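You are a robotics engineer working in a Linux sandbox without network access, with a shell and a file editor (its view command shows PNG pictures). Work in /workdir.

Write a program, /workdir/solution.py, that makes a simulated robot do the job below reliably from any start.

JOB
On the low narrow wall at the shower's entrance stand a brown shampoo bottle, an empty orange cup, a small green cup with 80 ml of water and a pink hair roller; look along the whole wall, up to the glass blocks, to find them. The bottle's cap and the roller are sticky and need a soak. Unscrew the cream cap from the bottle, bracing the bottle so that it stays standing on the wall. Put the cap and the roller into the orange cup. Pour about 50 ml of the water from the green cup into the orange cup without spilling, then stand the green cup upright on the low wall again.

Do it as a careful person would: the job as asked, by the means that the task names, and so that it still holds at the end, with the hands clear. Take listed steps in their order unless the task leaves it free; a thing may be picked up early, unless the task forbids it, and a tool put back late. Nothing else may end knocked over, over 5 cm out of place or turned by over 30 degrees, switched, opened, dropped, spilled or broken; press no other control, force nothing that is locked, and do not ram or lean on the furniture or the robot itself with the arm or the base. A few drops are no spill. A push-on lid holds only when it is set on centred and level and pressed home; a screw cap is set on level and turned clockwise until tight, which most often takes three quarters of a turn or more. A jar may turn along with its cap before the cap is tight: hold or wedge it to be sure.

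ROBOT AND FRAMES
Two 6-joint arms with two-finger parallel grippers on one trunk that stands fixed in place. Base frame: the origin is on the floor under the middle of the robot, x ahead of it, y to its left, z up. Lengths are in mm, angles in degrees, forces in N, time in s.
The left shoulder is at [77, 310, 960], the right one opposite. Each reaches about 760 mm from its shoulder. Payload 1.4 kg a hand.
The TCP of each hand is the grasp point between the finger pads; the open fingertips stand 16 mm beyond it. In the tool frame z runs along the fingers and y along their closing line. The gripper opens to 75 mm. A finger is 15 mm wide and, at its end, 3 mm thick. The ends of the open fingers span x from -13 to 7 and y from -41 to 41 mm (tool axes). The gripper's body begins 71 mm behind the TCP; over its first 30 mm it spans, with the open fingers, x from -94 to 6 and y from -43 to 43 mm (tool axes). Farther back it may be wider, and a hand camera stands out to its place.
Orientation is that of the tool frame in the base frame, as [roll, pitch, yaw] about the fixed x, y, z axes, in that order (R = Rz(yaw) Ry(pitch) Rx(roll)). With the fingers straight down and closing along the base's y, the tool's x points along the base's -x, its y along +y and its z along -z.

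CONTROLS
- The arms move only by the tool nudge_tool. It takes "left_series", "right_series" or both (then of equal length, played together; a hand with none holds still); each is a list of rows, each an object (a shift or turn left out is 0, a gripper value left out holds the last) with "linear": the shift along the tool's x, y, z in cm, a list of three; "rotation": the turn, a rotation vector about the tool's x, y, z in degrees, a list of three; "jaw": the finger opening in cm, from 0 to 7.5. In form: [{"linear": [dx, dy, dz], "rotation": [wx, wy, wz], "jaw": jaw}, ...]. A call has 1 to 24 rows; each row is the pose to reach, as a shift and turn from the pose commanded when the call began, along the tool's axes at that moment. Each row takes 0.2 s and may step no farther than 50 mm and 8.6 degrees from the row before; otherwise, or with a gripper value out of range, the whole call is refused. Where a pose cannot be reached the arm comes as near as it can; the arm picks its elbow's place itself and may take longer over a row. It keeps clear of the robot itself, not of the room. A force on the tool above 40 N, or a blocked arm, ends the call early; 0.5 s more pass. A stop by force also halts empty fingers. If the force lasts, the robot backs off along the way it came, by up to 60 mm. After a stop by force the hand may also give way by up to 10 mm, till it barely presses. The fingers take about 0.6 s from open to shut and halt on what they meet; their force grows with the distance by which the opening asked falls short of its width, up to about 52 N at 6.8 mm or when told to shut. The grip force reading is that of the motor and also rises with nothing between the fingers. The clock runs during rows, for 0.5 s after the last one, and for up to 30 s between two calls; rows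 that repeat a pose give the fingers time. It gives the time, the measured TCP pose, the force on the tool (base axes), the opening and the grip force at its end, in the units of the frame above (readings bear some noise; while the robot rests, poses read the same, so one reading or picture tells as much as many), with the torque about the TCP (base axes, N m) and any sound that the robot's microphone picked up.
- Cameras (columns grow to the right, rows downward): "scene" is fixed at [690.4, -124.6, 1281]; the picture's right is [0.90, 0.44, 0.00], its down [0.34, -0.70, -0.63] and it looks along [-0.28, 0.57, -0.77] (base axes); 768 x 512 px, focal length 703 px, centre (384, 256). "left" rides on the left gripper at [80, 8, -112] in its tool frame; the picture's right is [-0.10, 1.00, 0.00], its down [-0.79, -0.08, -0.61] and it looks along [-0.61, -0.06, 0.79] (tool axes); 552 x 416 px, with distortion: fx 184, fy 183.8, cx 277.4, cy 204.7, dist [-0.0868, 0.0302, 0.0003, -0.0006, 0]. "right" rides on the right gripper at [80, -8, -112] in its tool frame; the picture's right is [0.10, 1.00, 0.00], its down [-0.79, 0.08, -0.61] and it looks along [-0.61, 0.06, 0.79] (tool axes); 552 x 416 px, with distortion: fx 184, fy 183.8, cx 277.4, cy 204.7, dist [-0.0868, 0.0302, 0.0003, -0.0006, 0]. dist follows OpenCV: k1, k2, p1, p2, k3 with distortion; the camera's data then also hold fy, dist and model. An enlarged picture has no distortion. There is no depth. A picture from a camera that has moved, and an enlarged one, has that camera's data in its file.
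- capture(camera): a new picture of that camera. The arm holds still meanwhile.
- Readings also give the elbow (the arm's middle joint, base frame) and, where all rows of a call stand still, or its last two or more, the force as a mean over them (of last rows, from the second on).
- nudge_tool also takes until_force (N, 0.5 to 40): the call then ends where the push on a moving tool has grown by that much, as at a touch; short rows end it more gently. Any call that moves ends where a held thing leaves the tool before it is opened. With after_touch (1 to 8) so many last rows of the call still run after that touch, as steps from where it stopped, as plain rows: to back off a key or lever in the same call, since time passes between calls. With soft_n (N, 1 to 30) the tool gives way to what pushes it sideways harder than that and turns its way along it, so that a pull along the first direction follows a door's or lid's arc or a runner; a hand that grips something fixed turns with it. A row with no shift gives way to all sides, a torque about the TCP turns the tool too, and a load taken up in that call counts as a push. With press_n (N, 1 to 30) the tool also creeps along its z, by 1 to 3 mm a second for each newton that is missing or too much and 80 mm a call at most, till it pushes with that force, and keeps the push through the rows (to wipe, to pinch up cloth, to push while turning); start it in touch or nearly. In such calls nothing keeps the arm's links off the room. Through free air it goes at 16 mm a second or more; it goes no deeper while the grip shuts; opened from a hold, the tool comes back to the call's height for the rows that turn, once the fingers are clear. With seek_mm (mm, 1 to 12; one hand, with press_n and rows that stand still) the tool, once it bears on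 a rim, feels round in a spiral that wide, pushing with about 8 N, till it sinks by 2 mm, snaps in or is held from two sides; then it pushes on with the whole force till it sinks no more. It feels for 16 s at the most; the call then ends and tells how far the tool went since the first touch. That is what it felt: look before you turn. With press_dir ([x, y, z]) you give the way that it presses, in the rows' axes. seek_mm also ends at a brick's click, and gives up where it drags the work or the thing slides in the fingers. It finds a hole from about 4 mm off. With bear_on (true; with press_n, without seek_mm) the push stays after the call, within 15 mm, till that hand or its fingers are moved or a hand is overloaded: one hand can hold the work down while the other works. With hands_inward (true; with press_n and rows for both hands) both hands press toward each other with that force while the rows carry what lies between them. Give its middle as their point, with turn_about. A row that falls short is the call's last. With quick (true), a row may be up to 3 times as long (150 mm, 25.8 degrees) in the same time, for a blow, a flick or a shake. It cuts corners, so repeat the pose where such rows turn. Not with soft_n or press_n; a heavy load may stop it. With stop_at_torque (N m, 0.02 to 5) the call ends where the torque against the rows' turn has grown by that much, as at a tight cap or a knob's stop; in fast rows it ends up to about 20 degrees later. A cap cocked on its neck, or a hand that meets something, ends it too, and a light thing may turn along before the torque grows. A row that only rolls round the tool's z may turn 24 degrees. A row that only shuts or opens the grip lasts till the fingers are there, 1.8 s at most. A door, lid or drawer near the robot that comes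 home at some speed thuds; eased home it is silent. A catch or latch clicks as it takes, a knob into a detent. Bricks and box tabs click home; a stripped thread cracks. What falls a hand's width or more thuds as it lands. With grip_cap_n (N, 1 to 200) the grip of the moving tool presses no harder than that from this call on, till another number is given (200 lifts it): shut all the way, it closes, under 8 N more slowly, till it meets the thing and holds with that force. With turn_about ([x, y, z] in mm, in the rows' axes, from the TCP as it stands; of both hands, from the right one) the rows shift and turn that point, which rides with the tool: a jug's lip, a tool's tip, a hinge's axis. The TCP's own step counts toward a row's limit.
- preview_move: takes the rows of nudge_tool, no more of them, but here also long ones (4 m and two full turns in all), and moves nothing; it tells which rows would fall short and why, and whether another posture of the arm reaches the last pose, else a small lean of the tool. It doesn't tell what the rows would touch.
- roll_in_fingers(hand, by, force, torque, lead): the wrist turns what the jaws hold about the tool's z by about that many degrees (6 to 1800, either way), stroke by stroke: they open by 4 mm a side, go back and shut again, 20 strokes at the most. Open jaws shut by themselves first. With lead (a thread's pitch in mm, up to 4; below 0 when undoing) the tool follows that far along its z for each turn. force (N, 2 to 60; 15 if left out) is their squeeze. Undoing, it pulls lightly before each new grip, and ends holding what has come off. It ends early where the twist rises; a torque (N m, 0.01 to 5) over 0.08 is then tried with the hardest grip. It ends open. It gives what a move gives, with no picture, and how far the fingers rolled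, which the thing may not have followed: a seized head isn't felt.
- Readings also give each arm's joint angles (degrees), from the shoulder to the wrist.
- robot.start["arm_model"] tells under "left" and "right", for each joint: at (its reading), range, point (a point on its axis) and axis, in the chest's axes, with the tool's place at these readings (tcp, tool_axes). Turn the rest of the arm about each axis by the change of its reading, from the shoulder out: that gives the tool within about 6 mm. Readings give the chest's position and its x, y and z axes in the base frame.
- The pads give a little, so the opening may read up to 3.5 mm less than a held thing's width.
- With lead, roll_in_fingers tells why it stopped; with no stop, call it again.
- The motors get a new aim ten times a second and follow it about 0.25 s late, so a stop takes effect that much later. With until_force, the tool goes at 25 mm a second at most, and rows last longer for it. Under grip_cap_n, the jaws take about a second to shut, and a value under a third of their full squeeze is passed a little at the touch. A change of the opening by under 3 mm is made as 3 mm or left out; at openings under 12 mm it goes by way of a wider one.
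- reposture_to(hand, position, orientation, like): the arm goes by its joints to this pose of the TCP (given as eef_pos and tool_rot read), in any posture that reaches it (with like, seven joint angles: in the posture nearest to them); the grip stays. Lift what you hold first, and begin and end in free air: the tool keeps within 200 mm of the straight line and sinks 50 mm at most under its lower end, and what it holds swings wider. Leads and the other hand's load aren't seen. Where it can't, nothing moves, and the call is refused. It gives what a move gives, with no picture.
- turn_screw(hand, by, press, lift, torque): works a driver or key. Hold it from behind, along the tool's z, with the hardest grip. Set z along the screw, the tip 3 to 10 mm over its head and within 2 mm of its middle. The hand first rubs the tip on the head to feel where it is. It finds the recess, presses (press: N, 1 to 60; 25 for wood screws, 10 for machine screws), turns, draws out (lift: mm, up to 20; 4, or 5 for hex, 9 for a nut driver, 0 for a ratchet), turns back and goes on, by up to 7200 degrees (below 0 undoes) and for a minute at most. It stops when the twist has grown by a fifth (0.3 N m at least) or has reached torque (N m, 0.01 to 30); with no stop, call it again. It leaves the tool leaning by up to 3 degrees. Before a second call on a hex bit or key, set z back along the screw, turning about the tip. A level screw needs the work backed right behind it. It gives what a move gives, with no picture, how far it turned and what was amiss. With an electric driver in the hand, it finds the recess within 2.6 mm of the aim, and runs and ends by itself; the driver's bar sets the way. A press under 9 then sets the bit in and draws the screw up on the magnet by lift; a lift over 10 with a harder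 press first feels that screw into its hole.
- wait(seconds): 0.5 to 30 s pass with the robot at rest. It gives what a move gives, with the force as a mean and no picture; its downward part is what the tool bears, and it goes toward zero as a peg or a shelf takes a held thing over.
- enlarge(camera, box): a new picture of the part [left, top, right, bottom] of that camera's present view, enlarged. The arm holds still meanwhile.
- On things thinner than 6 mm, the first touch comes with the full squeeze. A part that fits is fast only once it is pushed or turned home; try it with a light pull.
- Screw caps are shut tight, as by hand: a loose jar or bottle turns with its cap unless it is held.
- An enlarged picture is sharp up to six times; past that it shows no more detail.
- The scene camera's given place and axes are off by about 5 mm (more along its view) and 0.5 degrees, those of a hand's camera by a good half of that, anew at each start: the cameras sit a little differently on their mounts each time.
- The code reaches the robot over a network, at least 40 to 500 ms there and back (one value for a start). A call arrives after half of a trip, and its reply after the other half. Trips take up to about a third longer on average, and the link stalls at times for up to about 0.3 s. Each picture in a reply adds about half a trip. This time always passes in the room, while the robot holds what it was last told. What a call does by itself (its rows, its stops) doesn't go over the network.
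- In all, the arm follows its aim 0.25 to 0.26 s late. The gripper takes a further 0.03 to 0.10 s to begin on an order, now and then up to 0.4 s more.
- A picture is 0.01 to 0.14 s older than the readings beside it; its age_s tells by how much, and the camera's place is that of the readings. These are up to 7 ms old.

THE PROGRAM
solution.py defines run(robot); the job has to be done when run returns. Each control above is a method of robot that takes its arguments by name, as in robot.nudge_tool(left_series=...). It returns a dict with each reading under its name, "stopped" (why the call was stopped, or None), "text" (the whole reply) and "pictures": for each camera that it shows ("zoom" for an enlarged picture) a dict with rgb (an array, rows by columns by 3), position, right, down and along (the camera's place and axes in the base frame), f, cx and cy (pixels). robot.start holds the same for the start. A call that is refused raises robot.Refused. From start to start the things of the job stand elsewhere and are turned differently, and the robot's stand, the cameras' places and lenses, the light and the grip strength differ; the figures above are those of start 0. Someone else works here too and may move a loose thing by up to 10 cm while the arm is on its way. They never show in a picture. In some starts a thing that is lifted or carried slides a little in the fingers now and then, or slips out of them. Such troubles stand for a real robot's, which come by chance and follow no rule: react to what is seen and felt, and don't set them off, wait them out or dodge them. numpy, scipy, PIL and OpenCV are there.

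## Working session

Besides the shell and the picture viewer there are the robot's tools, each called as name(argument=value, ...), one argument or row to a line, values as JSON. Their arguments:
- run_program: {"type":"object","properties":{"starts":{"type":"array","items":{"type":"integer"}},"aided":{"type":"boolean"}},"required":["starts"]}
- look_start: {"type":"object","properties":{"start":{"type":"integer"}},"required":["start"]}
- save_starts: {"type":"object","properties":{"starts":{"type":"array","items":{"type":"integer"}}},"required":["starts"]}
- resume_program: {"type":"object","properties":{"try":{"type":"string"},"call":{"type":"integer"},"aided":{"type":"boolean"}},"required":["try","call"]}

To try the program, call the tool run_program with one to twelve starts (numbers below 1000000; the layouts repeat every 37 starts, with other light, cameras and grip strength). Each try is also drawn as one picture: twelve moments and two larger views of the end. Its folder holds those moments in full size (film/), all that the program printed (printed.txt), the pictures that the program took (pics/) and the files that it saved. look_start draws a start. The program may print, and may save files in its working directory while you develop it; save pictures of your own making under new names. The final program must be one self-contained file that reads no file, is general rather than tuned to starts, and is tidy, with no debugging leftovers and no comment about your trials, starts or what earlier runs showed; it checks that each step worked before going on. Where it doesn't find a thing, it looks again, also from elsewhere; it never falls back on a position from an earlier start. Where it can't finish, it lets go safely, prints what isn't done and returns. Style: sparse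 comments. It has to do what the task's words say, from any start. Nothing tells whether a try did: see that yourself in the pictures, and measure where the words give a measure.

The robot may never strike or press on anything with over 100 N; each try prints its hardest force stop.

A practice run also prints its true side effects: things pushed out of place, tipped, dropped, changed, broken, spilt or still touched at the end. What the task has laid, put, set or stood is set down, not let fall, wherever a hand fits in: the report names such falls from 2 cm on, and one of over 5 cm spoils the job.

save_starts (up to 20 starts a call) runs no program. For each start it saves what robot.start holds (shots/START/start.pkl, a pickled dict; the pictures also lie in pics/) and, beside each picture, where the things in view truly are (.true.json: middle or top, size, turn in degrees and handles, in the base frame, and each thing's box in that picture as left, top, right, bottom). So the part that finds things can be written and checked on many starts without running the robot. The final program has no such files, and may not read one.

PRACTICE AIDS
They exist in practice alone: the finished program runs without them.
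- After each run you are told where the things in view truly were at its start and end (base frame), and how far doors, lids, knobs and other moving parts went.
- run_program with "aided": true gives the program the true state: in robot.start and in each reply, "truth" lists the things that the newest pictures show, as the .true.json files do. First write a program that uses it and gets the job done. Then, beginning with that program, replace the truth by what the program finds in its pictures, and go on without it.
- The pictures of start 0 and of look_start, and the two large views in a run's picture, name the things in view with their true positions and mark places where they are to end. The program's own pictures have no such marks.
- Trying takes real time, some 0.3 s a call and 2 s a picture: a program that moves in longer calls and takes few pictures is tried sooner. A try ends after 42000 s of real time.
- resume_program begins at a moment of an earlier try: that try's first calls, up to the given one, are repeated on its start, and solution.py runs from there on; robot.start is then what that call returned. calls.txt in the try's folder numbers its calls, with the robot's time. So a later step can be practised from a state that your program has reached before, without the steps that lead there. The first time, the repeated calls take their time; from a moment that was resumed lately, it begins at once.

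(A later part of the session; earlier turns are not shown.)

```bash
cd /workdir/dev; cat fit.py room.py; cat t_cap3.py cases.py rp.py
```

```text
Match = collections.namedtuple("Match", "share hits total")


def fit(view, things, leeway, others=(), camera=None, reaches=(8, 5, 3, 2, 2)):
    """Move the things, and the camera if its covariance is given, till the outlines lie on the edges.

    leeway holds for each thing how far it may shift (mm) and turn (degrees).
    Returns for each thing how much of its outline matches, and the camera's remaining covariance.
    """
    size = 6 * len(things) + 6
    prior = np.diag(np.r_[np.full(6, 1e8), 1 / np.maximum(np.ravel(leeway), 1e-4) ** 2])
    if camera is not None:
        prior[:6, :6] = np.linalg.inv(camera)
    moved = np.zeros(size)
    for reach in reaches:
        H, g, matches = prior.copy(), -prior @ moved, []
        for i, thing in enumerate(things):
            hits = total = 0
            scale = view.f / np.linalg.norm(thing.p + 40 * UP - view.p)
            for colour, X, normals in view.outline(thing, [*things, *others]):
                offset, found = view.edges(colour, X, normals, max(reach, reach * scale))
                d = (X - view.p) @ view.R
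                slope = np.c_[normals, -(normals * d[:, :2]).sum(1) / d[:, 2]] * view.f / d[:, 2:] @ view.R.T
                J = np.zeros((len(X), size))
                J[:, :6] = -np.c_[slope, np.radians(np.cross(X - view.p, slope))]
                J[:, 6 * i + 6:6 * i + 12] = np.c_[slope, np.radians(np.cross(X - thing.p, slope))]
                noise = 0.35 + 0.3 * scale
                w = found / (1 + (offset / (noise * reach / 1.5)) ** 2) / noise ** 2 / 3
                H += J.T @ (J * w[:, None])
                g += J.T @ (w * offset)
                hits, total = hits + int(np.sum(found & (np.abs(offset) < 2 * noise))), total + len(X)
            matches.append(Match(hits / max(total, 1), hits, total))
        step = np.linalg.solve(H, g)
        moved += step
        for body, change in zip([view, *things], step.reshape(-1, 6)):
            body.p, body.R = body.p + change[:3], turn(change[3:]) @ body.R
    return matches, np.linalg.inv(H)[:6, :6]


def sound(match):
    return match.share > 0.55 and match.hits >= 18 or match.share > 0.36 and match.hits >= 26


def refit(view, thing, leeway, others=(), reaches=(8, 5, 3, 2, 2), rim=False):
    """A fitted copy of a thing, and its match. Against the light the green cup shows only as a dark shape."""
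    rim = rim and thing.name == "green" and (view.p - thing.p) @ thing.R[:, 2] > 85
    fitted = Thing(thing.name, thing.p, thing.R, thing.parts + (GREEN_RIM if rim else []))
    (match,), _ = fit(view, [fitted], [leeway], others, reaches=reaches)
    if thing.name == "green" and not sound(match):
        shape = Thing(thing.name, thing.p, thing.R, [("dark", points) for _, points in thing.parts])
        (shape_match,), _ = fit(view, [shape], [leeway], others, reaches=reaches)
        if shape_match.share > 0.6:
            fitted, match = shape, shape_match
    return Thing(thing.name, fitted.p, fitted.R, thing.parts), match


def standing(thing, shift):
    return [shift, shift, 0, 0, 0, 3 * shift * (thing.name == "bottle")]


def resemblance(view, name, spots):
    """How much the picture looks like that thing standing at each of the spots."""
    colour, narrow, wide, height = SIZES[name]
    side = unit(np.cross(UP, spots - view.p))[:, None]
    rise = np.array([0.05, 0.25, 0.5, 0.85, 0.93])[:, None] * height * UP
    like = view.likeness(colour)
    seen = lambda across: sample(like, view.project(spots[:, None] + rise + across * side))
    inside = sum(seen(k * narrow) for k in (-0.85, -0.4, 0.4, 0.85)) / 4
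    if name == "bottle":
        inside[:, 1:3] = inside[:, [0, 3]]
    score = (inside - 0.4 * (seen(wide + 7) + seen(-wide - 7))).mean(1)
    if name == "bottle":
        score += 0.2 * sample(view.likeness("cream"), view.project(spots + 178 * UP)) * (inside.mean(1) > 0.1)
    return score


def find(view, model, spots, others, least=0.5):
    """The best match for a thing among the spots, or None if it has no more than that share of its outline."""
    score = resemblance(view, model.name, spots)
    best, best_share = None, least
    for _ in range(4):
        k = score.argmax()
        if score[k] < 0.12 or best_share > 0.8:
            break
        score[np.linalg.norm(spots - spots[k], axis=1) < 25] = 0
        for yaw in range(-60, 91, 30) if model.name == "bottle" else [0]:
            thing = model.copy()
            thing.p, thing.R = spots[k].copy(), turn(yaw * UP) @ thing.R
            (match,), _ = fit(view, [thing], [standing(thing, 20)], others, reaches=(12, 8, 5, 3, 2, 2))
            if sound(match) and match.share > best_share:
                best, best_share = thing, match.share
    return best


def nothing_new(view, before, things):
    """Whether a fixed camera sees less of the things' places than it did before, and no change in what it sees."""
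    X = np.vstack([surface(thing) for thing in things])
    now, then = view.shows(X), before.shows(X)
    if now.sum() >= then.sum() or not (now & then).any():
        return False
    new, old = (sample(v.likeness(SIZES[things[0].name][0]), v.project(X[now & then])) for v in (view, before))
    return np.abs(new - old).mean() < 0.06


def waterline(view, cup):
    """The height at which the grey water meets the green cup's far side, or None."""
    heights = np.arange(3, 58, 0.25)
    away = aim(bearing(cup.p - view.p) + np.arange(-20, 21, 5), 0)[..., 2]
    X = cup.p + heights[:, None, None] * UP + (23.3 + 0.09 * heights)[:, None, None] * away
    at_rim = X + (view.p - X) * (cup.p[2] + 60 - X[..., 2:]) / (view.p[2] - X[..., 2:])
    open_to_view = np.linalg.norm((at_rim - cup.p)[..., :2], axis=-1).max(1) < 26
    heights, X = heights[open_to_view], X[open_to_view]
    saturation = np.median(sample(view.hsv[..., 1], view.project(X)), axis=1)
    rise = saturation[8:] - saturation[:-8]
    k = rise.argmax()
    if rise[k] < 0.15 or not view.shows(X[k:k + 9]).all():
        return None
    return np.interp((saturation[k] + saturation[k + 8]) / 2, np.sort(saturation[k:k + 9]), heights[k:k + 9])


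def shows_inside(view, cup, name):
    """Whether the roller, or the cap as a pale patch on the floor, shows in the orange cup from right above."""
    disc = grid(np.arange(-24, 25), np.arange(-24, 25), [24])
    q = view.project(cup.p + disc[np.hypot(*disc[:, :2].T) < 24])
    _, saturation, value = sample(view.hsv, q).T
    like = sample(view.likeness("pink"), q) if name == "roller" else (saturation < 0.52) & (value > 30)
    return like.mean() > 0.15


def roller_top(view, cup):
    """How far off the orange cup's axis a leaning roller's top shows from right above: a bright ring round a hole."""
    spots = grid(np.arange(-36, 37), np.arange(-36, 37), [0])
    radius = np.hypot(*spots[:, :2].T).reshape(73, 73)
    bright = sample(view.likeness("pink") * view.hsv[..., 2], view.project(cup.p + 90 * UP + spots)).reshape(73, 73)
    score = cv2.filter2D(bright, -1, (radius < 18) - 2.0 * (radius < 8))
    top = spots[np.where(radius < 15, score, -1).argmax()]
    return top * (np.linalg.norm(top) > 8.5)


def room_bearing(view):
    """The bearing of the room's walls; the view's camera is levelled by them."""
    given = view.R

    def support(guess):
        view.R = given
        return np.trace(view.align(turn(guess * UP), (2, 1, 0.5)))

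    guess = max(range(0, 90, 5), key=support)
    view.R = given
    view.align(turn(guess * UP), (2, 1, 0.6, 0.4, 0.3))
    swing = turn_of(view.R @ given.T)[2]
    view.R = turn(-swing * UP) @ view.R
    return guess - swing


def wall_scores(view, R, middles):
    """How plainly the wall shows at each of the middles: two dark tiles in a white frame, and glass toward R's x."""
    shade = np.where(view.free < 1, np.nan, np.log(view.rgb.min(2) + 10))
    eye = (view.p - middles.mean(0)) @ R
    (x, y, z), near = np.eye(3), np.sign(eye[1])

    def line(start, end, brighter=None, width=2, count=12):
        X = middles[:, None] + np.linspace(start, end, count) @ R.T
        side = width * unit(np.cross(R @ np.subtract(end, start), X.mean((0, 1)) - view.p))
        a, b, c = (sample(shade, view.project(X + k * side), cv2.BORDER_REPLICATE) for k in (-1, 0, 1))
        contrast = 6 * (b - np.maximum(a, c)) if brighter is None else 4 * (c - a) * np.sign(side @ R @ brighter)
        return np.nan_to_num(np.tanh(contrast)).mean(1)

    along = lambda v, height, way: line((-245, v * near, height), (235, v * near, height), way, count=30)
    across = lambda u, *look: line((u, -27, 0), (u, 27, 0), *look)
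    return (3 * along(33, 0, near * y) + 3 * along(-33, 0, -near * y) + along(40, -10, z)
            + sum(across(u, way * x) for u, way in ((-256, 1), (-249, -1), (53, 1), (59, -1), (235, 1)))
            + across(-252, None, 8) + across(56, None, 6) + line((-250, 40 * near, -15), (-250, 40 * near, -200), -x)
            + (eye[0] < 200) * line((243, -33 * near, 15), (243, -33 * near, 250), -near * y))


def find_wall(view, heading, things):
    """Score, middle and axes of the wall's top that the things stand on; its y axis points to the robot's side."""
    choices = [(0, None, None)]
    for quarter in range(4):
        R = turn((heading + 90 * quarter) * UP)
        feet = np.array([thing.p for thing in things]) @ R
        low, high = feet.max(0) - [228, 40, 0], feet.min(0) + [242, 40, 0]
        middles = grid(np.arange(low[0], high[0], 1.5), np.arange(low[1], high[1], 1.5), feet[:1, 2]) @ R.T
        if len(middles) and feet[0, 1] < 0:
            scores = wall_scores(view, R, middles)
            choices.append((scores.max(), middles[scores.argmax()], R))
    return max(choices, key=lambda choice: choice[0])
WALL_HEIGHT = 440.0
WALL_END = 245.0
PLAIN_SIGHT = 5.0
STANDING = ("orange", "green", "roller", "bottle")

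# Boxes in the wall's frame: x along it toward the glass blocks, z up from its top.
FURNITURE = {"wall": ((-255, -40, -500), (WALL_END, 40, 0)), "glass": ((WALL_END, -42, -500), (2000, 42, 2000)),
             "washer": ((-1200, -1200, -500), (-360, -310, 415)), "vanity": ((-1200, 560, -500), (2000, 1200, 430))}

Sighting = collections.namedtuple("Sighting", "p view")


class Room:
    """The low wall, the things that stand on it, and the scene camera that watches them."""

    def __init__(self, robot):
        self.robot, self.arms = robot, []
        self.things, self.sighted = {}, {}
        self.cap_tight, self.roller_top, self.guard = True, np.zeros(3), 10.0
        self.wall_score, self.wall_doubt = 1.0, 0.0
        self.origin = self.R = self.eye = self.level = None

    def spot(self, u, v=0.0, z=0.0):
        return self.origin + np.stack(np.broadcast_arrays(u, v, z), -1) @ self.R.T

    def local(self, X):
        return (X - self.origin) @ self.R

    def along(self, thing):
        return self.local(thing.p)[0]

    def distance(self, X, spare):
        """Distance to what stands in the room; spare names what may come nearer, and by how much."""
        Y, spare = self.local(X), {"glass": -self.wall_doubt, **spare}
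        gaps = [box_distance(Y, *box) + spare.get(name, 0) for name, box in FURNITURE.items()]
        gaps += [thing.distance(X) + spare.get(name, 0) for name, thing in self.things.items()]
        return functools.reduce(np.minimum, gaps)

    def mask(self, view, arms):
        for arm in arms:
            centres, radii = arm.cloud(arm.q)
            view.cover(centres, radii + 9 + arm.vagueness())
        if self.R is not None and self.local(view.p)[0] > WALL_END:
            view.paint(view.free, self.spot(*grid([WALL_END], [-42, 42], np.arange(0, 1000, 50)).T), 0, 2)

    def scene(self, box=None):
        reply = self.robot.enlarge(camera="scene", box=box) if box else self.robot.capture(camera="scene")
        view = View(reply["pictures"]["zoom" if box else "scene"])
        view.R = self.level @ view.R
        self.mask(view, self.arms)
        return view

    def place_wall(self, view, heading, things):
        """Place the wall by the things on it and its edges; returns whether no view has shown it more plainly."""
        for thing in things:
            for _, points in thing.solids():
                view.paint(view.free, points, 0, 2)
        score, middle, R = find_wall(view, heading, things) if len(things) > 1 else (0, None, None)
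        if score <= self.wall_score:
            return False
        self.wall_score, self.wall_doubt, self.origin, self.R = score, 40 * (score < PLAIN_SIGHT), middle, R
        return True

    def locate_wall(self):
        view = View(self.robot.capture(camera="scene")["pictures"]["scene"])
        given, heading, found = view.R, room_bearing(view), []
        spots = grid(np.arange(180, 820, 6), np.arange(-500, 700, 6), [WALL_HEIGHT])
        for name in STANDING:
            found += filter(None, [find(view, Thing(name, UP), spots, found)])
        if self.place_wall(view, heading, found):
            self.eye, self.level = view, view.R @ given.T
        return self.R is not None

    def search(self, view, name):
        """Look for a thing all along the wall, wherever no other thing stands."""
        known = self.things.get(name)
        others = [thing for thing in self.things.values() if thing is not known]
        spots = self.spot(*grid(np.arange(-248, 232, 4), np.arange(-32, 33, 4)).T)
        vacant = lambda X: np.all([np.linalg.norm(X - other.p, axis=-1) > 36 for other in others], 0)
        least = 0.7 if known and not all(arm.parked for arm in self.arms) else 0.5
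        thing = find(view, known or Thing(name, UP), spots[vacant(spots)] if others else spots, others, least)
        if thing and known and thing.R[:, 0] @ known.R[:, 0] < 0:
            thing = thing.moved(thing.p, 180)
        return thing if thing and abs(self.local(thing.p)[1]) < 42 and vacant(thing.p) else None

    def survey(self, names):
        """Check the things' places with the scene camera; returns those that are seen."""
        view, seen = self.scene(self.eye.frame(self.spot(*grid((-270, 260), (-60, 60), (0, 195)).T))), set()
        for name in names:
            known, thing = self.things.get(name), None
            if known:
                thing, match = refit(view, known, standing(known, 4), self.things.values(), (4, 3, 2, 2))
            if not (known and sound(match) and match.share > 0.5):
                thing = self.search(view, name)
            if not thing:
                continue
            seen.add(name)
            last = self.sighted.get(name)
            if known and last and nothing_new(view, last.view, (known, thing)):
                continue
            if known and min(np.linalg.norm(thing.p - other.p) for other in (known, last or known)) < 4:
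                self.sighted[name] = Sighting((last or thing).p, view)
            else:
                self.things[name], self.sighted[name] = thing, Sighting(thing.p, view)
        return seen
from rp import *
import copy
CASES={'067_start302':(261,287,[300,305,308,312,324,333]),}
exec(open('cases.py').read())
def draw(view,thing,others):
    S=6; im=cv2.resize(cv2.convertScaleAbs(view.raw[...,::-1],alpha=1.4),None,fx=S,fy=S,interpolation=cv2.INTER_CUBIC)
    for colour,X,n in view.outline(thing,others):
        off,found=view.edges(colour,X,n,4); q=view.project(X)
        for a,b,f in zip(q,q+n*off[:,None],found):
            cv2.circle(im,((a+.5)*S).round().astype(int).tolist(),2,(0,255,0) if f else (0,0,255),-1)
            if f: cv2.line(im,((a+.5)*S).round().astype(int).tolist(),((b+.5)*S).round().astype(int).tolist(),(255,255,0),1)
    return cv2.resize(im[115*S:235*S,225*S:335*S],(330,360))
rows=[]
for name,(sc,hold,ks) in CASES.items():
    r=Replay(name); r.bearings(); room=r.room; room.things={}; room.sighted={}
    r.cur=max(k for k in r.scene if k<=sc); room.survey(STANDING); r.cur=min(k for k in r.scene if k>hold); room.survey([n for n in STANDING if n not in room.things])
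    h=r.at(hold,'right'); h.opening=62; h.look(); h.opening=39; h.parked=False; ims=[]
    for k in ks:
        arm=r.at(k,'left'); arm.opening=44; before=arm.place()[0]; b=room.things['bottle'].p
        if k==ks[0]: arm.doubt=arm.doubt+np.diag(DRIFT**2)*8
        view,m=arm.look(); read=arm.chain.forward(arm.q)[0]
        print(name,k,'offset',arm.place()[0]-read,'jump',arm.place()[0]-before,'bottle',room.things['bottle'].p-b,{n[0]:(round(x.share,2),x.hits) for n,x in m.items()})
        ims.append(draw(view,room.things['bottle'],room.things.values()))
    rows.append(np.hstack((ims+[0*ims[0]]*6)[:6]))
cv2.imwrite('/tmp/a.png',np.vstack(rows))
CASES={'067_start302':(270,287,[300,305,308,312,324,333]),'067_start310':(111,125,[135,144,151,154,168,180]),'061_start265':(213,234,[245,250,252,255,269,280])}
from mock import *
import glob,json
def pic(f):
    j=json.load(open(f[:-3]+'json')); j['rgb']=cv2.imread(f)[...,::-1]; return j
s0,_T=loadshot(0)
class Replay:
    """replays the looks of a run; the side of each picture is told by its name-less pose (ease of the inverse)"""
    def __init__(s,run):
        s.d=glob.glob(f'/workdir/runs/{run}')[0]+'/pics/'; s.start=s0; s.cur=None
        s.eye=np.array(json.load(open(s.d+'000_scene.json'))['position'])
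        s.zs={int(f[len(s.d):].split('_')[0]):f for f in glob.glob(s.d+'*zoom.png')}; s.sc=sorted(glob.glob(s.d+'*scene.png'))
        s.js={k:json.load(open(f[:-3]+'json')) for k,f in s.zs.items()}
        s.scene=sorted(k for k,j in s.js.items() if np.linalg.norm(j['position']-s.eye)<1); s.hand=sorted(set(s.zs)-set(s.scene))
        s.room=Room(s); s.room.locate_wall(); s.cur=s.scene[1]; s.room.survey(STANDING); s.arms={}
        for side in 'left','right':
            arm=Arm(s,s.room,side); v=View(s0['pictures'][side]); p,R=arm.chain.forward(arm.q)[:2]; s.arms[side]=arm,(v.p-p)@R,R.T@v.R
            arm.q=np.array([30 if side=='left' else -30,10,100,60,0,0.]); arm.parked=True
        s.left,s.right=s.arms['left'][0],s.arms['right'][0]
    def capture(s,camera): return {'pictures':{'scene':pic(s.sc[-1])}}
    def enlarge(s,**k): return {'pictures':{'zoom':pic(s.zs[s.cur])}}
    def preview_move(s,**k): return {'text':''}
    def at(s,k,side):
        arm,off,ax=s.arms[side]; j=s.js[k]; R=upright([j['right'],j['down'],j['along']])@ax.T
        arm.q=arm.chain.inverse(j['position']-R@off,R); s.cur=k; return arm
    def bearings(s):
        for k,side in zip(s.hand,['right']*2+['left']*2+['right']*4+['left']*4):
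            arm=s.at(k,side); arm.calibrate() if s.js[k]['f']>300 else arm.look()
            arm.q=np.array([30 if side=='left' else -30,10,100,60,0,0.])
```

```bash
cd /workdir/dev; cat geo.py vis.py
```

```text
"""Unscrew the shampoo cap, put it and the hair roller into the orange cup, and pour 50 ml of water over them."""
import collections
import contextlib
import functools
import itertools

import cv2
import numpy as np
from scipy.spatial import ConvexHull, cKDTree
from scipy.spatial.transform import Rotation

UP = np.array([0.0, 0.0, 1.0])


class Trouble(Exception):
    """A step that could not be done."""


class NoWay(Trouble):
    """A goal that an arm has no clear way to."""


class Blocked(Trouble):
    """A move on which an arm has met something."""


class Landed(Trouble):
    """A move on which the held thing has come down on something."""


@contextlib.contextmanager
def supposing(subject, **values):
    before = {name: getattr(subject, name) for name in values}
    vars(subject).update(values)
    try:
        yield
    finally:
        vars(subject).update(before)


def unit(v):
    v = np.asarray(v, float)
    return v / np.linalg.norm(v, axis=-1, keepdims=True)


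def turn(vector):
    return cv2.Rodrigues(np.radians(np.asarray(vector, float)))[0]


def turn_of(R):
    return Rotation.from_matrix(R).as_rotvec(degrees=True)


def upright(columns):
    u, _, vt = np.linalg.svd(np.column_stack(columns))
    return u @ vt


def bearing(v):
    return np.degrees(np.arctan2(v[1], v[0]))


def wrap(angle, period=360.0):
    return (angle + period / 2) % period - period / 2


def grid(*axes):
    return np.stack(np.meshgrid(*axes, indexing="ij"), -1).reshape(-1, len(axes)).astype(float)


def ramp(x, low, high):
    return np.clip((x - low) / (high - low), 0, 1)


def corner(*excess):
    """Signed distance to a solid from the distances to its faces."""
    return np.sqrt(sum(np.maximum(e, 0) ** 2 for e in excess)) + np.minimum(functools.reduce(np.maximum, excess), 0)


def box_distance(X, low, high):
    return corner(*(np.maximum(low[i] - X[..., i], X[..., i] - high[i]) for i in range(3)))
def lathe(*rings, power=2.0):
    """Corner points of a convex solid; a ring is (height, radius) or (height, half length, half width)."""
    t = np.linspace(0, 2 * np.pi, 32, endpoint=False)
    c, s = (np.sign(w) * np.abs(w) ** (2 / power) for w in (np.cos(t), np.sin(t)))
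    return np.vstack([np.c_[r[1] * c, r[-1] * s, np.full(32, float(r[0]))] for r in rings])


SHAPES = {
    "orange": [("orange", lathe((0, 27.9), (95, 34)))],
    "green": [("green", lathe((0, 24.5), (60, 29.9)))],
    "roller": [("pink", lathe((0, 19.2), (2, 19.2))), ("pink", lathe((2, 17.5), (58, 17.5))),
               ("pink", lathe((58, 19.2), (60, 19.2)))],
    "bottle": [("brown", lathe((0, 32.2, 19), (4, 34, 20.7), (139.5, 34, 20.7), (150, 30.6, 18.5),
                               (158, 23.6, 14), (162, 14, 9), power=2.3)),
               ("cream", lathe((164.6, 15.5), (183.4, 15.5), (185.4, 14)))],
    "cap": [("cream", lathe((0, 15.5), (18.8, 15.5), (20.8, 14)))],
}
GREEN_RIM = [("rim", lathe((60, 29.9)))]

# Colour, narrowest and widest radius, height.
SIZES = {"orange": ("orange", 27.9, 34, 95), "green": ("green", 24.5, 29.9, 60), "roller": ("pink", 17.5, 19.2, 60),
         "bottle": ("brown", 20.7, 34, 158), "cap": ("cream", 15.5, 15.5, 20.8)}

# Hue, hue tolerance, saturation ramp, and a channel mix that drops at the outline.
COLOURS = {
    "orange": (28, 11, (0.3, 0.5), (1, 0, -1)),
    "brown": (13, 8, (0.3, 0.5), (1, -0.6, -0.4)),
    "green": (130, 25, (0.18, 0.32), (-0.6, 1, -0.4)),
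    "rim": (130, 25, (0.18, 0.32), (-0.6, 1, -0.4)),
    "pink": (322, 30, (0.05, 0.11), (0.55, -1, 0.45)),
    "cream": (52, 30, (0.005, 0.025), (0.3, 0.5, 0)),
    "dark": (0, 180, (-2, -1), (-0.3, -0.5, -0.2)),
}


class Thing:
    def __init__(self, name, p, R=None, parts=None):
        self.name, self.parts = name, list(parts or SHAPES[name])
        self.p = np.array(p, float)
        self.R = np.eye(3) if R is None else R

    def solids(self):
        return [(colour, points @ self.R.T + self.p) for colour, points in self.parts]

    def copy(self):
        return Thing(self.name, self.p, self.R.copy(), self.parts)

    def out_of(self, p, R):
        """The thing in the world, if it lies so in the frame p, R."""
        return Thing(self.name, p + R @ self.p, R @ self.R, self.parts)

    def into(self, p, R):
        return Thing(self.name, (self.p - p) @ R, R.T @ self.R, self.parts)

    def moved(self, p, yaw=0.0):
        return Thing(self.name, p, turn(yaw * UP) @ self.R, self.parts)

    def distance(self, X):
        _, narrow, wide, height = SIZES[self.name]
        x, y, z = np.moveaxis((X - self.p) @ self.R, -1, 0)
        out = np.hypot(x, y)
        if self.name == "bottle":
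            size = (np.abs(x / wide) ** 2.3 + np.abs(y / narrow) ** 2.3 + 1e-9) ** (-1 / 2.3)
            side = out * (1 - size * np.interp(z, (140, 150, 158), (1, 0.9, 0.7)))
            return np.minimum(corner(side, z - height), corner(out - 15.5, z - 186))
        side = out - np.interp(z, (0, height), (narrow, wide))
        return corner(np.abs(side + 1.75) - 1.75 if self.name == "orange" else side, z - height)


def sample(image, q, border=cv2.BORDER_CONSTANT):
    flat = np.nan_to_num(np.clip(q.reshape(-1, 2), -9e3, 9e3)).astype(np.float32)
    count = len(flat)
    flat = np.vstack([flat, np.zeros((-count % 1024, 2), np.float32)]).reshape(-1, 1024, 2)
    out = cv2.remap(image, flat, None, cv2.INTER_LINEAR, borderMode=border)
    return out.reshape(-1, *image.shape[2:])[:count].reshape(q.shape[:-1] + image.shape[2:])


class View:
    """A picture without distortion and the pose of its camera."""

    def __init__(self, picture):
        self.raw = np.ascontiguousarray(picture["rgb"])
        self.f = picture["f"]
        self.centre = np.array([picture["cx"], picture["cy"]]) - 0.5
        self.p = np.array(picture["position"], float)
        self.R = upright([picture["right"], picture["down"], picture["along"]])
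        rgb = self.raw.astype(np.float32)
        grey = rgb.mean(2)
        plain = (grey > 40) & (grey < 235) & (np.ptp(rgb, axis=2) < 0.22 * grey)
        cast = np.median(rgb[plain] / grey[plain, None], axis=0) if plain.sum() > 500 else 1
        cast = 1 + (cast - 1) * ramp(rgb.max(2, keepdims=True), 255, 200)
        self.rgb = cv2.GaussianBlur((rgb / cast).astype(np.float32), (0, 0), 0.7)
        self.hsv = cv2.cvtColor(self.rgb, cv2.COLOR_RGB2HSV)
        self.free = np.zeros(grey.shape, np.float32)
        self.free[2:-2, 2:-2] = 1
        self.near = np.full(grey.shape, 1e4, np.float32)
        self.maps = {}

    def project(self, X):
        d = (X - self.p) @ self.R
        return d[..., :2] / np.maximum(d[..., 2:], 1) * self.f + self.centre

    def frame(self, points):
        """The part of the picture that holds the points."""
        q, size = self.project(points), np.array(self.free.shape[::-1]) - 1
        half = np.minimum(size * max(np.ptp(q, axis=0) / size) / 2 + 4, size / 2)
        middle = np.clip((q.min(0) + q.max(0)) / 2, half, size - half)
        return np.r_[middle - half, middle + half].astype(int).tolist()

    def rays(self, q):
        return np.c_[(q - self.centre) / self.f, np.ones(len(q))]

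    def likeness(self, colour):
        if colour not in self.maps:
            hue, tolerance, saturation, _ = COLOURS[colour]
            h, s, v = cv2.split(self.hsv)
            like = ramp(np.abs(wrap(h - hue)), tolerance + 7, tolerance) * ramp(s, *saturation)
            if colour == "cream":
                like *= ramp(s, 0.36, 0.26) * ramp(v, 60, 100)
            else:
                like *= ramp(v, 130, 40) if colour == "dark" else ramp(s * v, 6, 14)
            self.maps[colour] = like.astype(np.float32)
        return self.maps[colour]

    def hull(self, points):
        """Corners of a solid's outline, or None if it is not ahead of the camera."""
        points = points[(points - self.p) @ self.R[:, 2] > 8]
        if len(points) < 4:
            return None
        return points[cv2.convexHull(self.project(points).astype(np.float32), returnPoints=False)[:, 0]]

    def paint(self, image, points, value, margin=0):
        corners = self.hull(points)
        if corners is not None:
            polygon = np.clip(self.project(corners), -9e3, 9e3).round().astype(np.int32)
            cv2.fillConvexPoly(image, polygon, value)
            if margin:
                cv2.polylines(image, [polygon], True, value, 2 * margin)

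    def cover(self, centres, radii):
        """Note balls that hide what lies behind them."""
        depth = (centres - self.p) @ self.R[:, 2]
        spots = np.clip(self.project(centres), -9e3, 9e3).round().astype(int)
        for i in np.argsort(-depth):
            if depth[i] > radii[i]:
                cv2.circle(self.near, spots[i].tolist(), int(radii[i] * self.f / depth[i]), float(depth[i]), -1)

    def shows(self, X):
        q = self.project(X)
        return (sample(self.free, q) > 0.99) & (sample(self.near, q) > (X - self.p) @ self.R[:, 2])

    def outline(self, thing, others):
        """Per part: colour, the points of its outline that nothing hides, and their normals in the picture."""
        shown = self.free.copy()
        distance = lambda t: np.linalg.norm((t.p - self.p)[:2])
        for other in others:
            if other.name != thing.name and distance(other) < distance(thing):
                for _, points in other.solids():
                    self.paint(shown, points, 0, 2)
        solids = thing.solids()
        found = []
        for i, (colour, points) in enumerate(solids):
            corners = self.hull(points)
            if corners is None or ((points - self.p) @ self.R[:, 2]).min() < 20:
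                continue
            corners = np.vstack([corners, corners[:1]])
            steps = np.diff(self.project(corners), axis=0)
            run = np.r_[0, np.cumsum(np.hypot(*steps.T) + 1e-6)]
            at = np.linspace(0, run[-1], int(np.clip(run[-1] / 3, 16, 110)), endpoint=False)
            k = np.searchsorted(run, at, "right") - 1
            X = corners[k] + (corners[k + 1] - corners[k]) * ((at - run[k]) / np.diff(run)[k])[:, None]
            normals = unit(steps[k] + 1e-9) @ np.array([[0, -1], [1, 0]])
            seen = shown.copy()
            for j, (other_colour, other_points) in enumerate(solids):
                if j != i and colour not in ("cream", "rim"):
                    self.paint(seen, other_points, 0, 2 if other_colour == "cream" else 0)
            keep = (sample(seen, self.project(X) + normals) > 0.99) & self.shows(X)
            if keep.any():
                found.append((colour, X[keep], normals[keep]))
        return found

    def edges(self, colour, X, normals, reach):
        """How far along each normal the colour ends, and where such an end was found."""
        t = np.arange(-reach - 6, reach + 6.1, 0.5)
        q = self.project(X)[:, None] + normals[:, None] * t[:, None]
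        like = sample(self.likeness(colour), q)
        key = sample(self.rgb, q) @ np.array(COLOURS[colour][3], np.float32)
        clear = sample(self.free, q)[:, 12:-12] > 0.99
        window = lambda a, shift: a[:, 12 + shift:len(t) - 12 + shift]
        inside = (window(like, -3) + window(like, -5) + window(like, -7)) / 3
        outside = np.minimum(window(like, 6), window(like, 9))
        drop = window(key, -1) - window(key, 1)
        if colour == "cream":
            drop = np.abs(drop)
        score = drop * inside * (1 - outside * (0.7 if colour in ("cream", "dark", "rim") else 1))
        t = t[12:-12]
        k = np.clip((score * clear / (1 + (t / reach) ** 2)).argmax(1), 1, len(t) - 2)
        i = np.arange(len(X))
        for _ in range(2):
            k = np.clip(k + np.argmax([drop[i, k - 1], drop[i, k], drop[i, k + 1]], 0) - 1, 1, len(t) - 2)
        a, b, c = drop[i, k - 1], drop[i, k], drop[i, k + 1]
        offset = t[k] + 0.25 * np.clip((a - c) / np.minimum(a - 2 * b + c, -1e-6), -1, 1)
        return offset, (score[i, k] > 1.5) & clear[i, k] & (b >= np.maximum(a, c))

    def lines(self):
        return cv2.createLineSegmentDetector().detect(cv2.cvtColor(self.raw, cv2.COLOR_RGB2GRAY))[0]

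    def align(self, room, scales):
        """Turn the camera till the straight edges in view run along the room's axes."""
        if self.lines is None:
            return np.zeros((3, 3))
        a, b = self.lines[:, 0, :2].astype(float), self.lines[:, 0, 2:].astype(float)
        length = np.hypot(*(a - b).T)
        keep = (length > 14) & (sample(self.free, (a + b) / 2) > 0.5)
        a, b, noise = self.rays(a[keep]), self.rays(b[keep]), np.hypot(0.15, 12 / length[keep])
        normal, middle, i = unit(np.cross(a, b)), unit(a + b), np.arange(len(a))
        for scale in np.repeat(scales, 2):
            axes = self.R.T @ room
            sine = np.sqrt(np.maximum(1 - (middle @ axes) ** 2, 0.02))
            errors = np.degrees(normal @ axes / sine)
            k = np.abs(errors).argmin(1)
            J = np.cross(normal @ self.R.T, room.T[k]) / sine[i, k][:, None]
            w = 1 / noise ** 2 / (1 + (errors[i, k] / np.hypot(scale, noise)) ** 2) ** 2
            information = J.T @ (J * w[:, None])
            self.R = turn(-np.linalg.solve(information + np.eye(3), J.T @ (w * errors[i, k]))) @ self.R
        return information
```

```bash
cd /workdir/dev; sed -n 300,515p job.py
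```

```text
    def open_bottle(self):
        for enough in 4, 0.3, 0.3, 0.3:
            shifts, holder, stance = plan_opening(self.room, self.homes, enough)
            if not shifts:
                break
            self.shift(shifts)
        else:
            raise Trouble("the bottle does not come to stand where both hands get at it")
        turner = self.other(holder)
        self.brace(holder, stance)
        self.unscrew(turner, holder)
        turner.travel(self.stand_off(turner, *turner.place(), 270), pace=15)
        turner.look()
        self.withdraw(holder)

    def put_in(self, arm, floor):
        """Lower what the hand holds into the orange cup, as deep as the fingers fit, and let it go."""
        self.park(self.other(arm))
        self.watch()
        cup = self.room.things["orange"]
        plans = plan_dip(arm, floor, (0, -5, 5, -10, 10, -20, 20, -30, 30))
        goals = np.array([arm.solve(p + rise * UP, R) for _, p, R, rise in plans]).reshape(-1, 6)
        marks = np.array([plan[0] for plan in plans]) - np.abs(goals - arm.q).sum(1) / 100
        _, p, R, rise = plans[arm.travel(goals, marks)]
        self.watch()
        for k in 1, 0.5, 0:
            self.look_at(arm, "orange")
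            with contextlib.nullcontext() if k else contextlib.suppress(Landed):
                arm.line(p + self.room.things["orange"].p - cup.p + k * rise * UP, R, pace=8, within=1)
        self.let_go(arm, arm.opening + 6)
        arm.way_out = None
        arm.rise(rise)

    def in_cup(self, name):
        for view in self.peer_into("orange", 0):
            if shows_inside(view, self.room.things["orange"], name):
                if name == "roller":
                    self.room.roller_top = roller_top(view, self.room.things["orange"])
                return True
        return False

    def soak(self, name, floor):
        """Get a thing into the orange cup, onto what lies there up to that height, and see that it is in."""
        arm = next((arm for arm in self.arms if arm.held), None)
        if not arm:
            if name not in self.room.things:
                if self.in_cup(name):
                    return
                self.find([name])
            plan = functools.partial(plan_drop, self.room, name, floor)
            shifts, grasp = plan_access(self.room, self.homes, name, plan)
            self.shift(shifts)
            self.pick(name, grasp)
            arm = grasp.arm
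        self.put_in(arm, floor)
        if not self.in_cup(name):
            raise Trouble(f"the {name} does not show in the orange cup")

    def soak_cap(self):
        if len(self.room.things["bottle"].parts) > 1:
            self.open_bottle()
        self.soak("cap", 2)

    def soak_roller(self):
        self.put_back("bottle")
        self.soak("roller", 33)

    def measure(self):
        """Millilitres in the green cup."""
        self.find(["green", "orange"])
        from_afar = self.room.scene(self.room.eye.frame(surface(self.room.things["green"])))
        for view in itertools.chain([from_afar], self.peer_into("green", 28)):
            known = self.room.things["green"]
            cup, match = refit(view, known, standing(known, 10), self.room.things.values(), (8, 5, 3, 2, 1, 1))
            level = sound(match) and waterline(view, cup)
            if level:
                return water(level)
        raise Trouble("the water in the green cup does not show")

    def tip(self, volume, keep):
        """Pour from the green cup, which holds that volume, all but what it is to keep, and stand it down again."""
        first, last = tilt_to_keep(volume) - 11, tilt_to_keep(keep)
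        shifts, (grasp, heading, way) = plan_access(self.room, self.homes, "green",
                                                    functools.partial(plan_pour, self.room, last))
        self.shift(shifts)
        arm, place = grasp.arm, self.room.things["green"].p
        self.pick("green", grasp)

        def poses(tilts):
            R = arm.upright_at(place, aim(heading, grasp.pitch))[1]
            return pour_poses(arm.held, self.room, R, aim(heading + way, 0)[:, 2], np.array(tilts))

        arm.travel(arm.solve(*poses([0]))[0], pace=12)
        self.watch()
        self.look_at(arm, "orange")
        arm.sweep(*poses(np.linspace(0, first, 12)), pace=10)
        self.watch()
        for _ in range(4):
            self.look_at(arm, "orange")
            p, R = (part[0] for part in poses([first]))
            settled = sound(arm.held_match) and np.linalg.norm(p - arm.place()[0]) < 4
            arm.line(p, R, within=1)
            if settled:
                break
        else:
            raise Trouble("it does not show how the green cup lies in the fingers")
        path = arm.solve(*poses(pour_tilts(first, last)))
        if not arm.allowed(path):
            raise Trouble("the hand can't tip the green cup far enough")
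        arm.send(path)
        arm.sweep(*poses(np.linspace(first, 0, 12)), pace=10)
        arm.look()
        self.stand(arm, place, aim(grasp.heading, grasp.pitch))

    def pour(self):
        for _ in range(3):
            volume = self.measure()
            self.full = self.full or volume
            if self.full - volume > PORTION - 6:
                return
            self.tip(volume, self.full - PORTION)
        raise Trouble("too little water has gone into the orange cup")

    def start(self):
        if self.room.R is None and not self.room.locate_wall():
            for arm in self.arms:
                arm.rise(60)
            raise Trouble("the wall is not in sight")
        self.room.survey(STANDING)
        for arm in self.right, self.left:
            arm.calibrate()
            arm.look()
            self.park(arm)
        self.room.things, self.room.sighted = {}, {}
        self.room.locate_wall()
        self.find(STANDING)
        for arm in self.right, self.left:
            self.get_bearings(arm)
        self.make_out_wall()
        self.homes = {name: self.room.things[name] for name in ("bottle", "orange")}

    def tidy(self):
        self.empty_hands()
        for name in self.homes:
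            self.put_back(name)
        self.find([*self.homes, "green"])
        if any(astray(self.room.things[name], home) for name, home in self.homes.items()):
            raise Trouble("the bottle or the orange cup is out of its place")

    def empty_hands(self, keep=None):
        for arm in self.highest_first():
            if arm.held and not arm.grips():
                if arm.over_wall():
                    self.put_down(arm)
                else:
                    self.let_go(arm, 60)
                    arm.way_out = None
            if arm.way_out and not arm.held:
                self.withdraw(arm)
        for arm in self.arms:
            if arm.held and arm.held.name != keep:
                p, R = arm.place()
                foot, level = np.r_[arm.held.out_of(p, R).p[:2], WALL_HEIGHT], arm.upright_at(p, R)[1]
                if arm.over_wall():
                    self.set_down(arm, foot, level)
                else:
                    arm.line(p + 30 * UP * (np.linalg.norm(turn_of(level @ R.T)) > 10), level, pace=20)
                    self.look_for(arm, self.missed & self.room.things.keys())
                    self.stand(arm, foot, level)

    def recover(self):
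        """Get the hands off the things, empty but for the cap, and see where everything stands now."""
        reply = self.robot.wait(seconds=1)
        for arm in self.arms:
            arm.read(reply)
        if self.homes:
            self.survey(list(self.room.things))
            self.empty_hands(keep="cap")
            self.find(sorted({*self.room.things, *self.homes, "green"}))
        self.upset = False

    def attempt(self, step):
        """Do a step; after a mishap put things right and try again. Returns whether it worked."""
        for _ in range(6):
            try:
                if self.upset:
                    self.recover()
                step()
                self.missed.clear()
                return True
            except Exception as trouble:
                self.upset = True
                print(f"{type(trouble).__name__}: {trouble}")
        return False

    def leave(self):
        """Take the hands away, whatever has become of the job."""
        if self.room.R is not None:
            self.empty_hands()
            self.park_both()


def run(robot):
    job = Job(robot)
    steps = {"find the things": job.start,
             "unscrew the cap and put it into the orange cup": job.soak_cap,
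             "put the roller into the orange cup": job.soak_roller,
             "pour the water and stand the green cup down": job.pour}
    undone = list(itertools.dropwhile(lambda name: job.attempt(steps[name]), steps))
    if job.homes and not job.attempt(job.tidy):
        undone.append("put the bottle and the orange cup back")
    job.homes.clear()
    if not job.attempt(job.leave):
        undone.append("take the hands away")
    print("Not done: " + "; ".join(undone) if undone else "Done.")
```

```bash
cd /workdir/dev; ls ../runs | tail -40; ls ../runs/067_start302 ../runs/067_start302/pics | head -150 | tr '\n' ' '; df -h /workdir | tail -1; time python3 t_cap3.py
```

```text
059_start88
060_start201
060_start205
060_start222
060_start227
060_start231
060_start236
060_start244
060_start251
060_start255
060_start256
061_start259
061_start260
061_start262
061_start265
061_start267
061_start270
061_start276
061_start278
061_start282
061_start287
061_start290
061_start295
062_start260
063_start260
064_start260
065_start295
066_start295
067_start276
067_start282
067_start301
067_start302
067_start303
067_start304
067_start305
067_start306
067_start307
067_start308
067_start309
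067_start310
../runs/067_start302: calls.txt film film.png pics printed.txt solution.py  ../runs/067_start302/pics: 000_left.json 000_left.png 000_right.json 000_right.png 000_scene.json 000_scene.png 001_scene.json 001_scene.png 002_zoom.json 002_zoom.png 003_zoom.json 003_zoom.png 004_zoom.json 004_zoom.png 009_zoom.json 009_zoom.png 010_zoom.json 010_zoom.png 014_scene.json 014_scene.png 015_zoom.json 015_zoom.png 020_zoom.json 020_zoom.png 021_zoom.json 021_zoom.png 027_zoom.json 027_zoom.png 028_zoom.json 028_zoom.png 036_zoom.json 036_zoom.png 037_zoom.json 037_zoom.png 040_zoom.json 040_zoom.png 041_zoom.json 041_zoom.png 047_zoom.json 047_zoom.png 048_zoom.json 048_zoom.png 052_zoom.json 052_zoom.png 054_zoom.json 054_zoom.png 056_zoom.json 056_zoom.png 063_zoom.json 063_zoom.png 075_zoom.json 075_zoom.png 078_zoom.json 078_zoom.png 080_zoom.json 080_zoom.png 092_zoom.json 092_zoom.png 093_zoom.json 093_zoom.png 098_zoom.json 098_zoom.png 099_zoom.json 099_zoom.png 103_zoom.json 103_zoom.png 105_zoom.json 105_zoom.png 112_zoom.json 112_zoom.png 114_zoom.json 114_zoom.png 120_zoom.json 120_zoom.png 126_zoom.json 126_zoom.png 128_zoom.json 128_zoom.png 142_zoom.json 142_zoom.png 143_zoom.json 143_zoom.png 149_zoom.json 149_zoom.png 150_zoom.json 150_zoom.png 153_zoom.json 153_zoom.png 158_zoom.json 158_zoom.png 165_zoom.json 165_zoom.png 170_zoom.json 170_zoom.png 177_zoom.json 177_zoom.png 181_zoom.json 181_zoom.png 184_zoom.json 184_zoom.png 195_zoom.json 195_zoom.png 196_zoom.json 196_zoom.png 206_zoom.json 206_zoom.png 207_zoom.json 207_zoom.png 210_zoom.json 210_zoom.png 213_zoom.json 213_zoom.png 216_zoom.json 216_zoom.png 219_zoom.json 219_zoom.png 229_zoom.json 229_zoom.png 230_zoom.json 230_zoom.png 233_zoom.json 233_zoom.png 235_zoom.json 235_zoom.png 238_zoom.json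 238_zoom.png 244_zoom.json 244_zoom.png 245_zoom.json 245_zoom.png 248_zoom.json 248_zoom.png 264_zoom.json 264_zoom.png 270_zoom.json 270_zoom.png 271_zoom.json 271_zoom.png 274_zoom.json 274_zoom.png 279_zoom.json /dev/vda        252G  7.8G   74G  10% /
067_start302 300 offset [-2.5  7.2  2.9] jump [1.4 0.5 0.6] bottle [-1.3 -0.1 -0. ] {'o': (1.0, 5), 'g': (1.0, 3), 'r': (0.0, 0), 'b': (0.74, 34)}
067_start302 305 offset [-2.2  7.1  3.2] jump [-0.3 -0.3  0.5] bottle [0.1 0.  0. ] {'o': (0.5, 1), 'g': (1.0, 1), 'r': (0.0, 0), 'b': (0.71, 37)}
067_start302 308 offset [-1.8  7.4  3.1] jump [-0.   0.1 -0. ] bottle [0.9 1.7 0. ] {'o': (0.0, 0), 'g': (0.0, 0), 'r': (0.0, 0), 'b': (0.65, 32)}
067_start302 312 offset [-4.1  6.5 11.9] jump [-2.6 -1.1  9. ] bottle [0. 0. 0.] {'o': (0.0, 0), 'g': (0.0, 0), 'r': (0.0, 0), 'b': (0.44, 18)}
067_start302 324 offset [-3.8  6.4 12. ] jump [ 0.1 -0.  -0. ] bottle [0. 0. 0.] {'o': (0.0, 0), 'g': (0.0, 0), 'r': (0.0, 0), 'b': (0.49, 19)}
067_start302 333 offset [-3.7  6.3 11.9] jump [ 0.1 -0.1 -0. ] bottle [0. 0. 0.] {'o': (0.0, 0), 'g': (0.0, 0), 'r': (0.0, 0), 'b': (0.49, 20)}
067_start310 135 offset [-1.6  5.8  5.4] jump [ 0.3 -1.4  4.7] bottle [-0.4 -0.1 -0. ] {'o': (1.0, 2), 'g': (1.0, 3), 'r': (0.0, 0), 'b': (0.71, 37)}
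067_start310 144 offset [-1.6  5.4  6.5] jump [-0.2 -0.3  1.1] bottle [ 0.4 -1.   0. ] {'o': (0.0, 0), 'g': (1.0, 2), 'r': (0.0, 0), 'b': (0.66, 33)}
067_start310 151 offset [-0.7  5.3  6.5] jump [ 0.3 -0.1 -0.1] bottle [0. 0. 0.] {'o': (0.0, 0), 'g': (0.0, 0), 'r': (0.0, 0), 'b': (0.58, 29)}
067_start310 154 offset [-0.3  5.   6.6] jump [-0.1 -0.1  0.1] bottle [0. 0. 0.] {'o': (0.0, 0), 'g': (0.0, 0), 'r': (0.0, 0), 'b': (0.54, 20)}
067_start310 168 offset [-0.7  5.5  3.9] jump [-0.5  0.4 -2.8] bottle [0. 0. 0.] {'o': (0.0, 0), 'g': (0.0, 0), 'r': (0.0, 0), 'b': (0.66, 25)}
067_start310 180 offset [-0.6  5.5  3.8] jump [ 0.1  0.  -0. ] bottle [0. 0. 0.] {'o': (0.0, 0), 'g': (0.0, 0), 'r': (0.0, 0), 'b': (0.64, 21)}
061_start265 245 offset [-6.   1.9  1.7] jump [2.  0.  0.8] bottle [-1.9 -1.1 -0. ] {'o': (1.0, 7), 'g': (0.0, 0), 'r': (0.0, 0), 'b': (0.7, 33)}
061_start265 250 offset [-5.4  2.5  1.8] jump [ 0.3  0.3 -0.1] bottle [-0.1 -0.8  0. ] {'o': (0.0, 0), 'g': (0.0, 0), 'r': (0.0, 0), 'b': (0.77, 41)}
061_start265 252 offset [-5.5  2.8  1.9] jump [-0.3  0.1  0. ] bottle [-0.6  0.1  0. ] {'o': (0.0, 0), 'g': (0.0, 0), 'r': (0.0, 0), 'b': (0.67, 33)}
061_start265 255 offset [-5.5  2.9  2.1] jump [-0.2 -0.2  0.1] bottle [0. 0. 0.] {'o': (0.0, 0), 'g': (0.0, 0), 'r': (0.0, 0), 'b': (0.54, 20)}
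061_start265 269 offset [-5.   2.6  2.1] jump [ 0.4 -0.2 -0. ] bottle [0. 0. 0.] {'o': (0.0, 0), 'g': (0.0, 0), 'r': (0.0, 0), 'b': (0.47, 19)}
061_start265 280 offset [-5.2  2.7  2.1] jump [-0.2  0.1  0. ] bottle [0. 0. 0.] {'o': (0.0, 0), 'g': (0.0, 0), 'r': (0.0, 0), 'b': (0.45, 18)}
real	0m20.929s
user	0m20.568s
sys	0m0.470s
```

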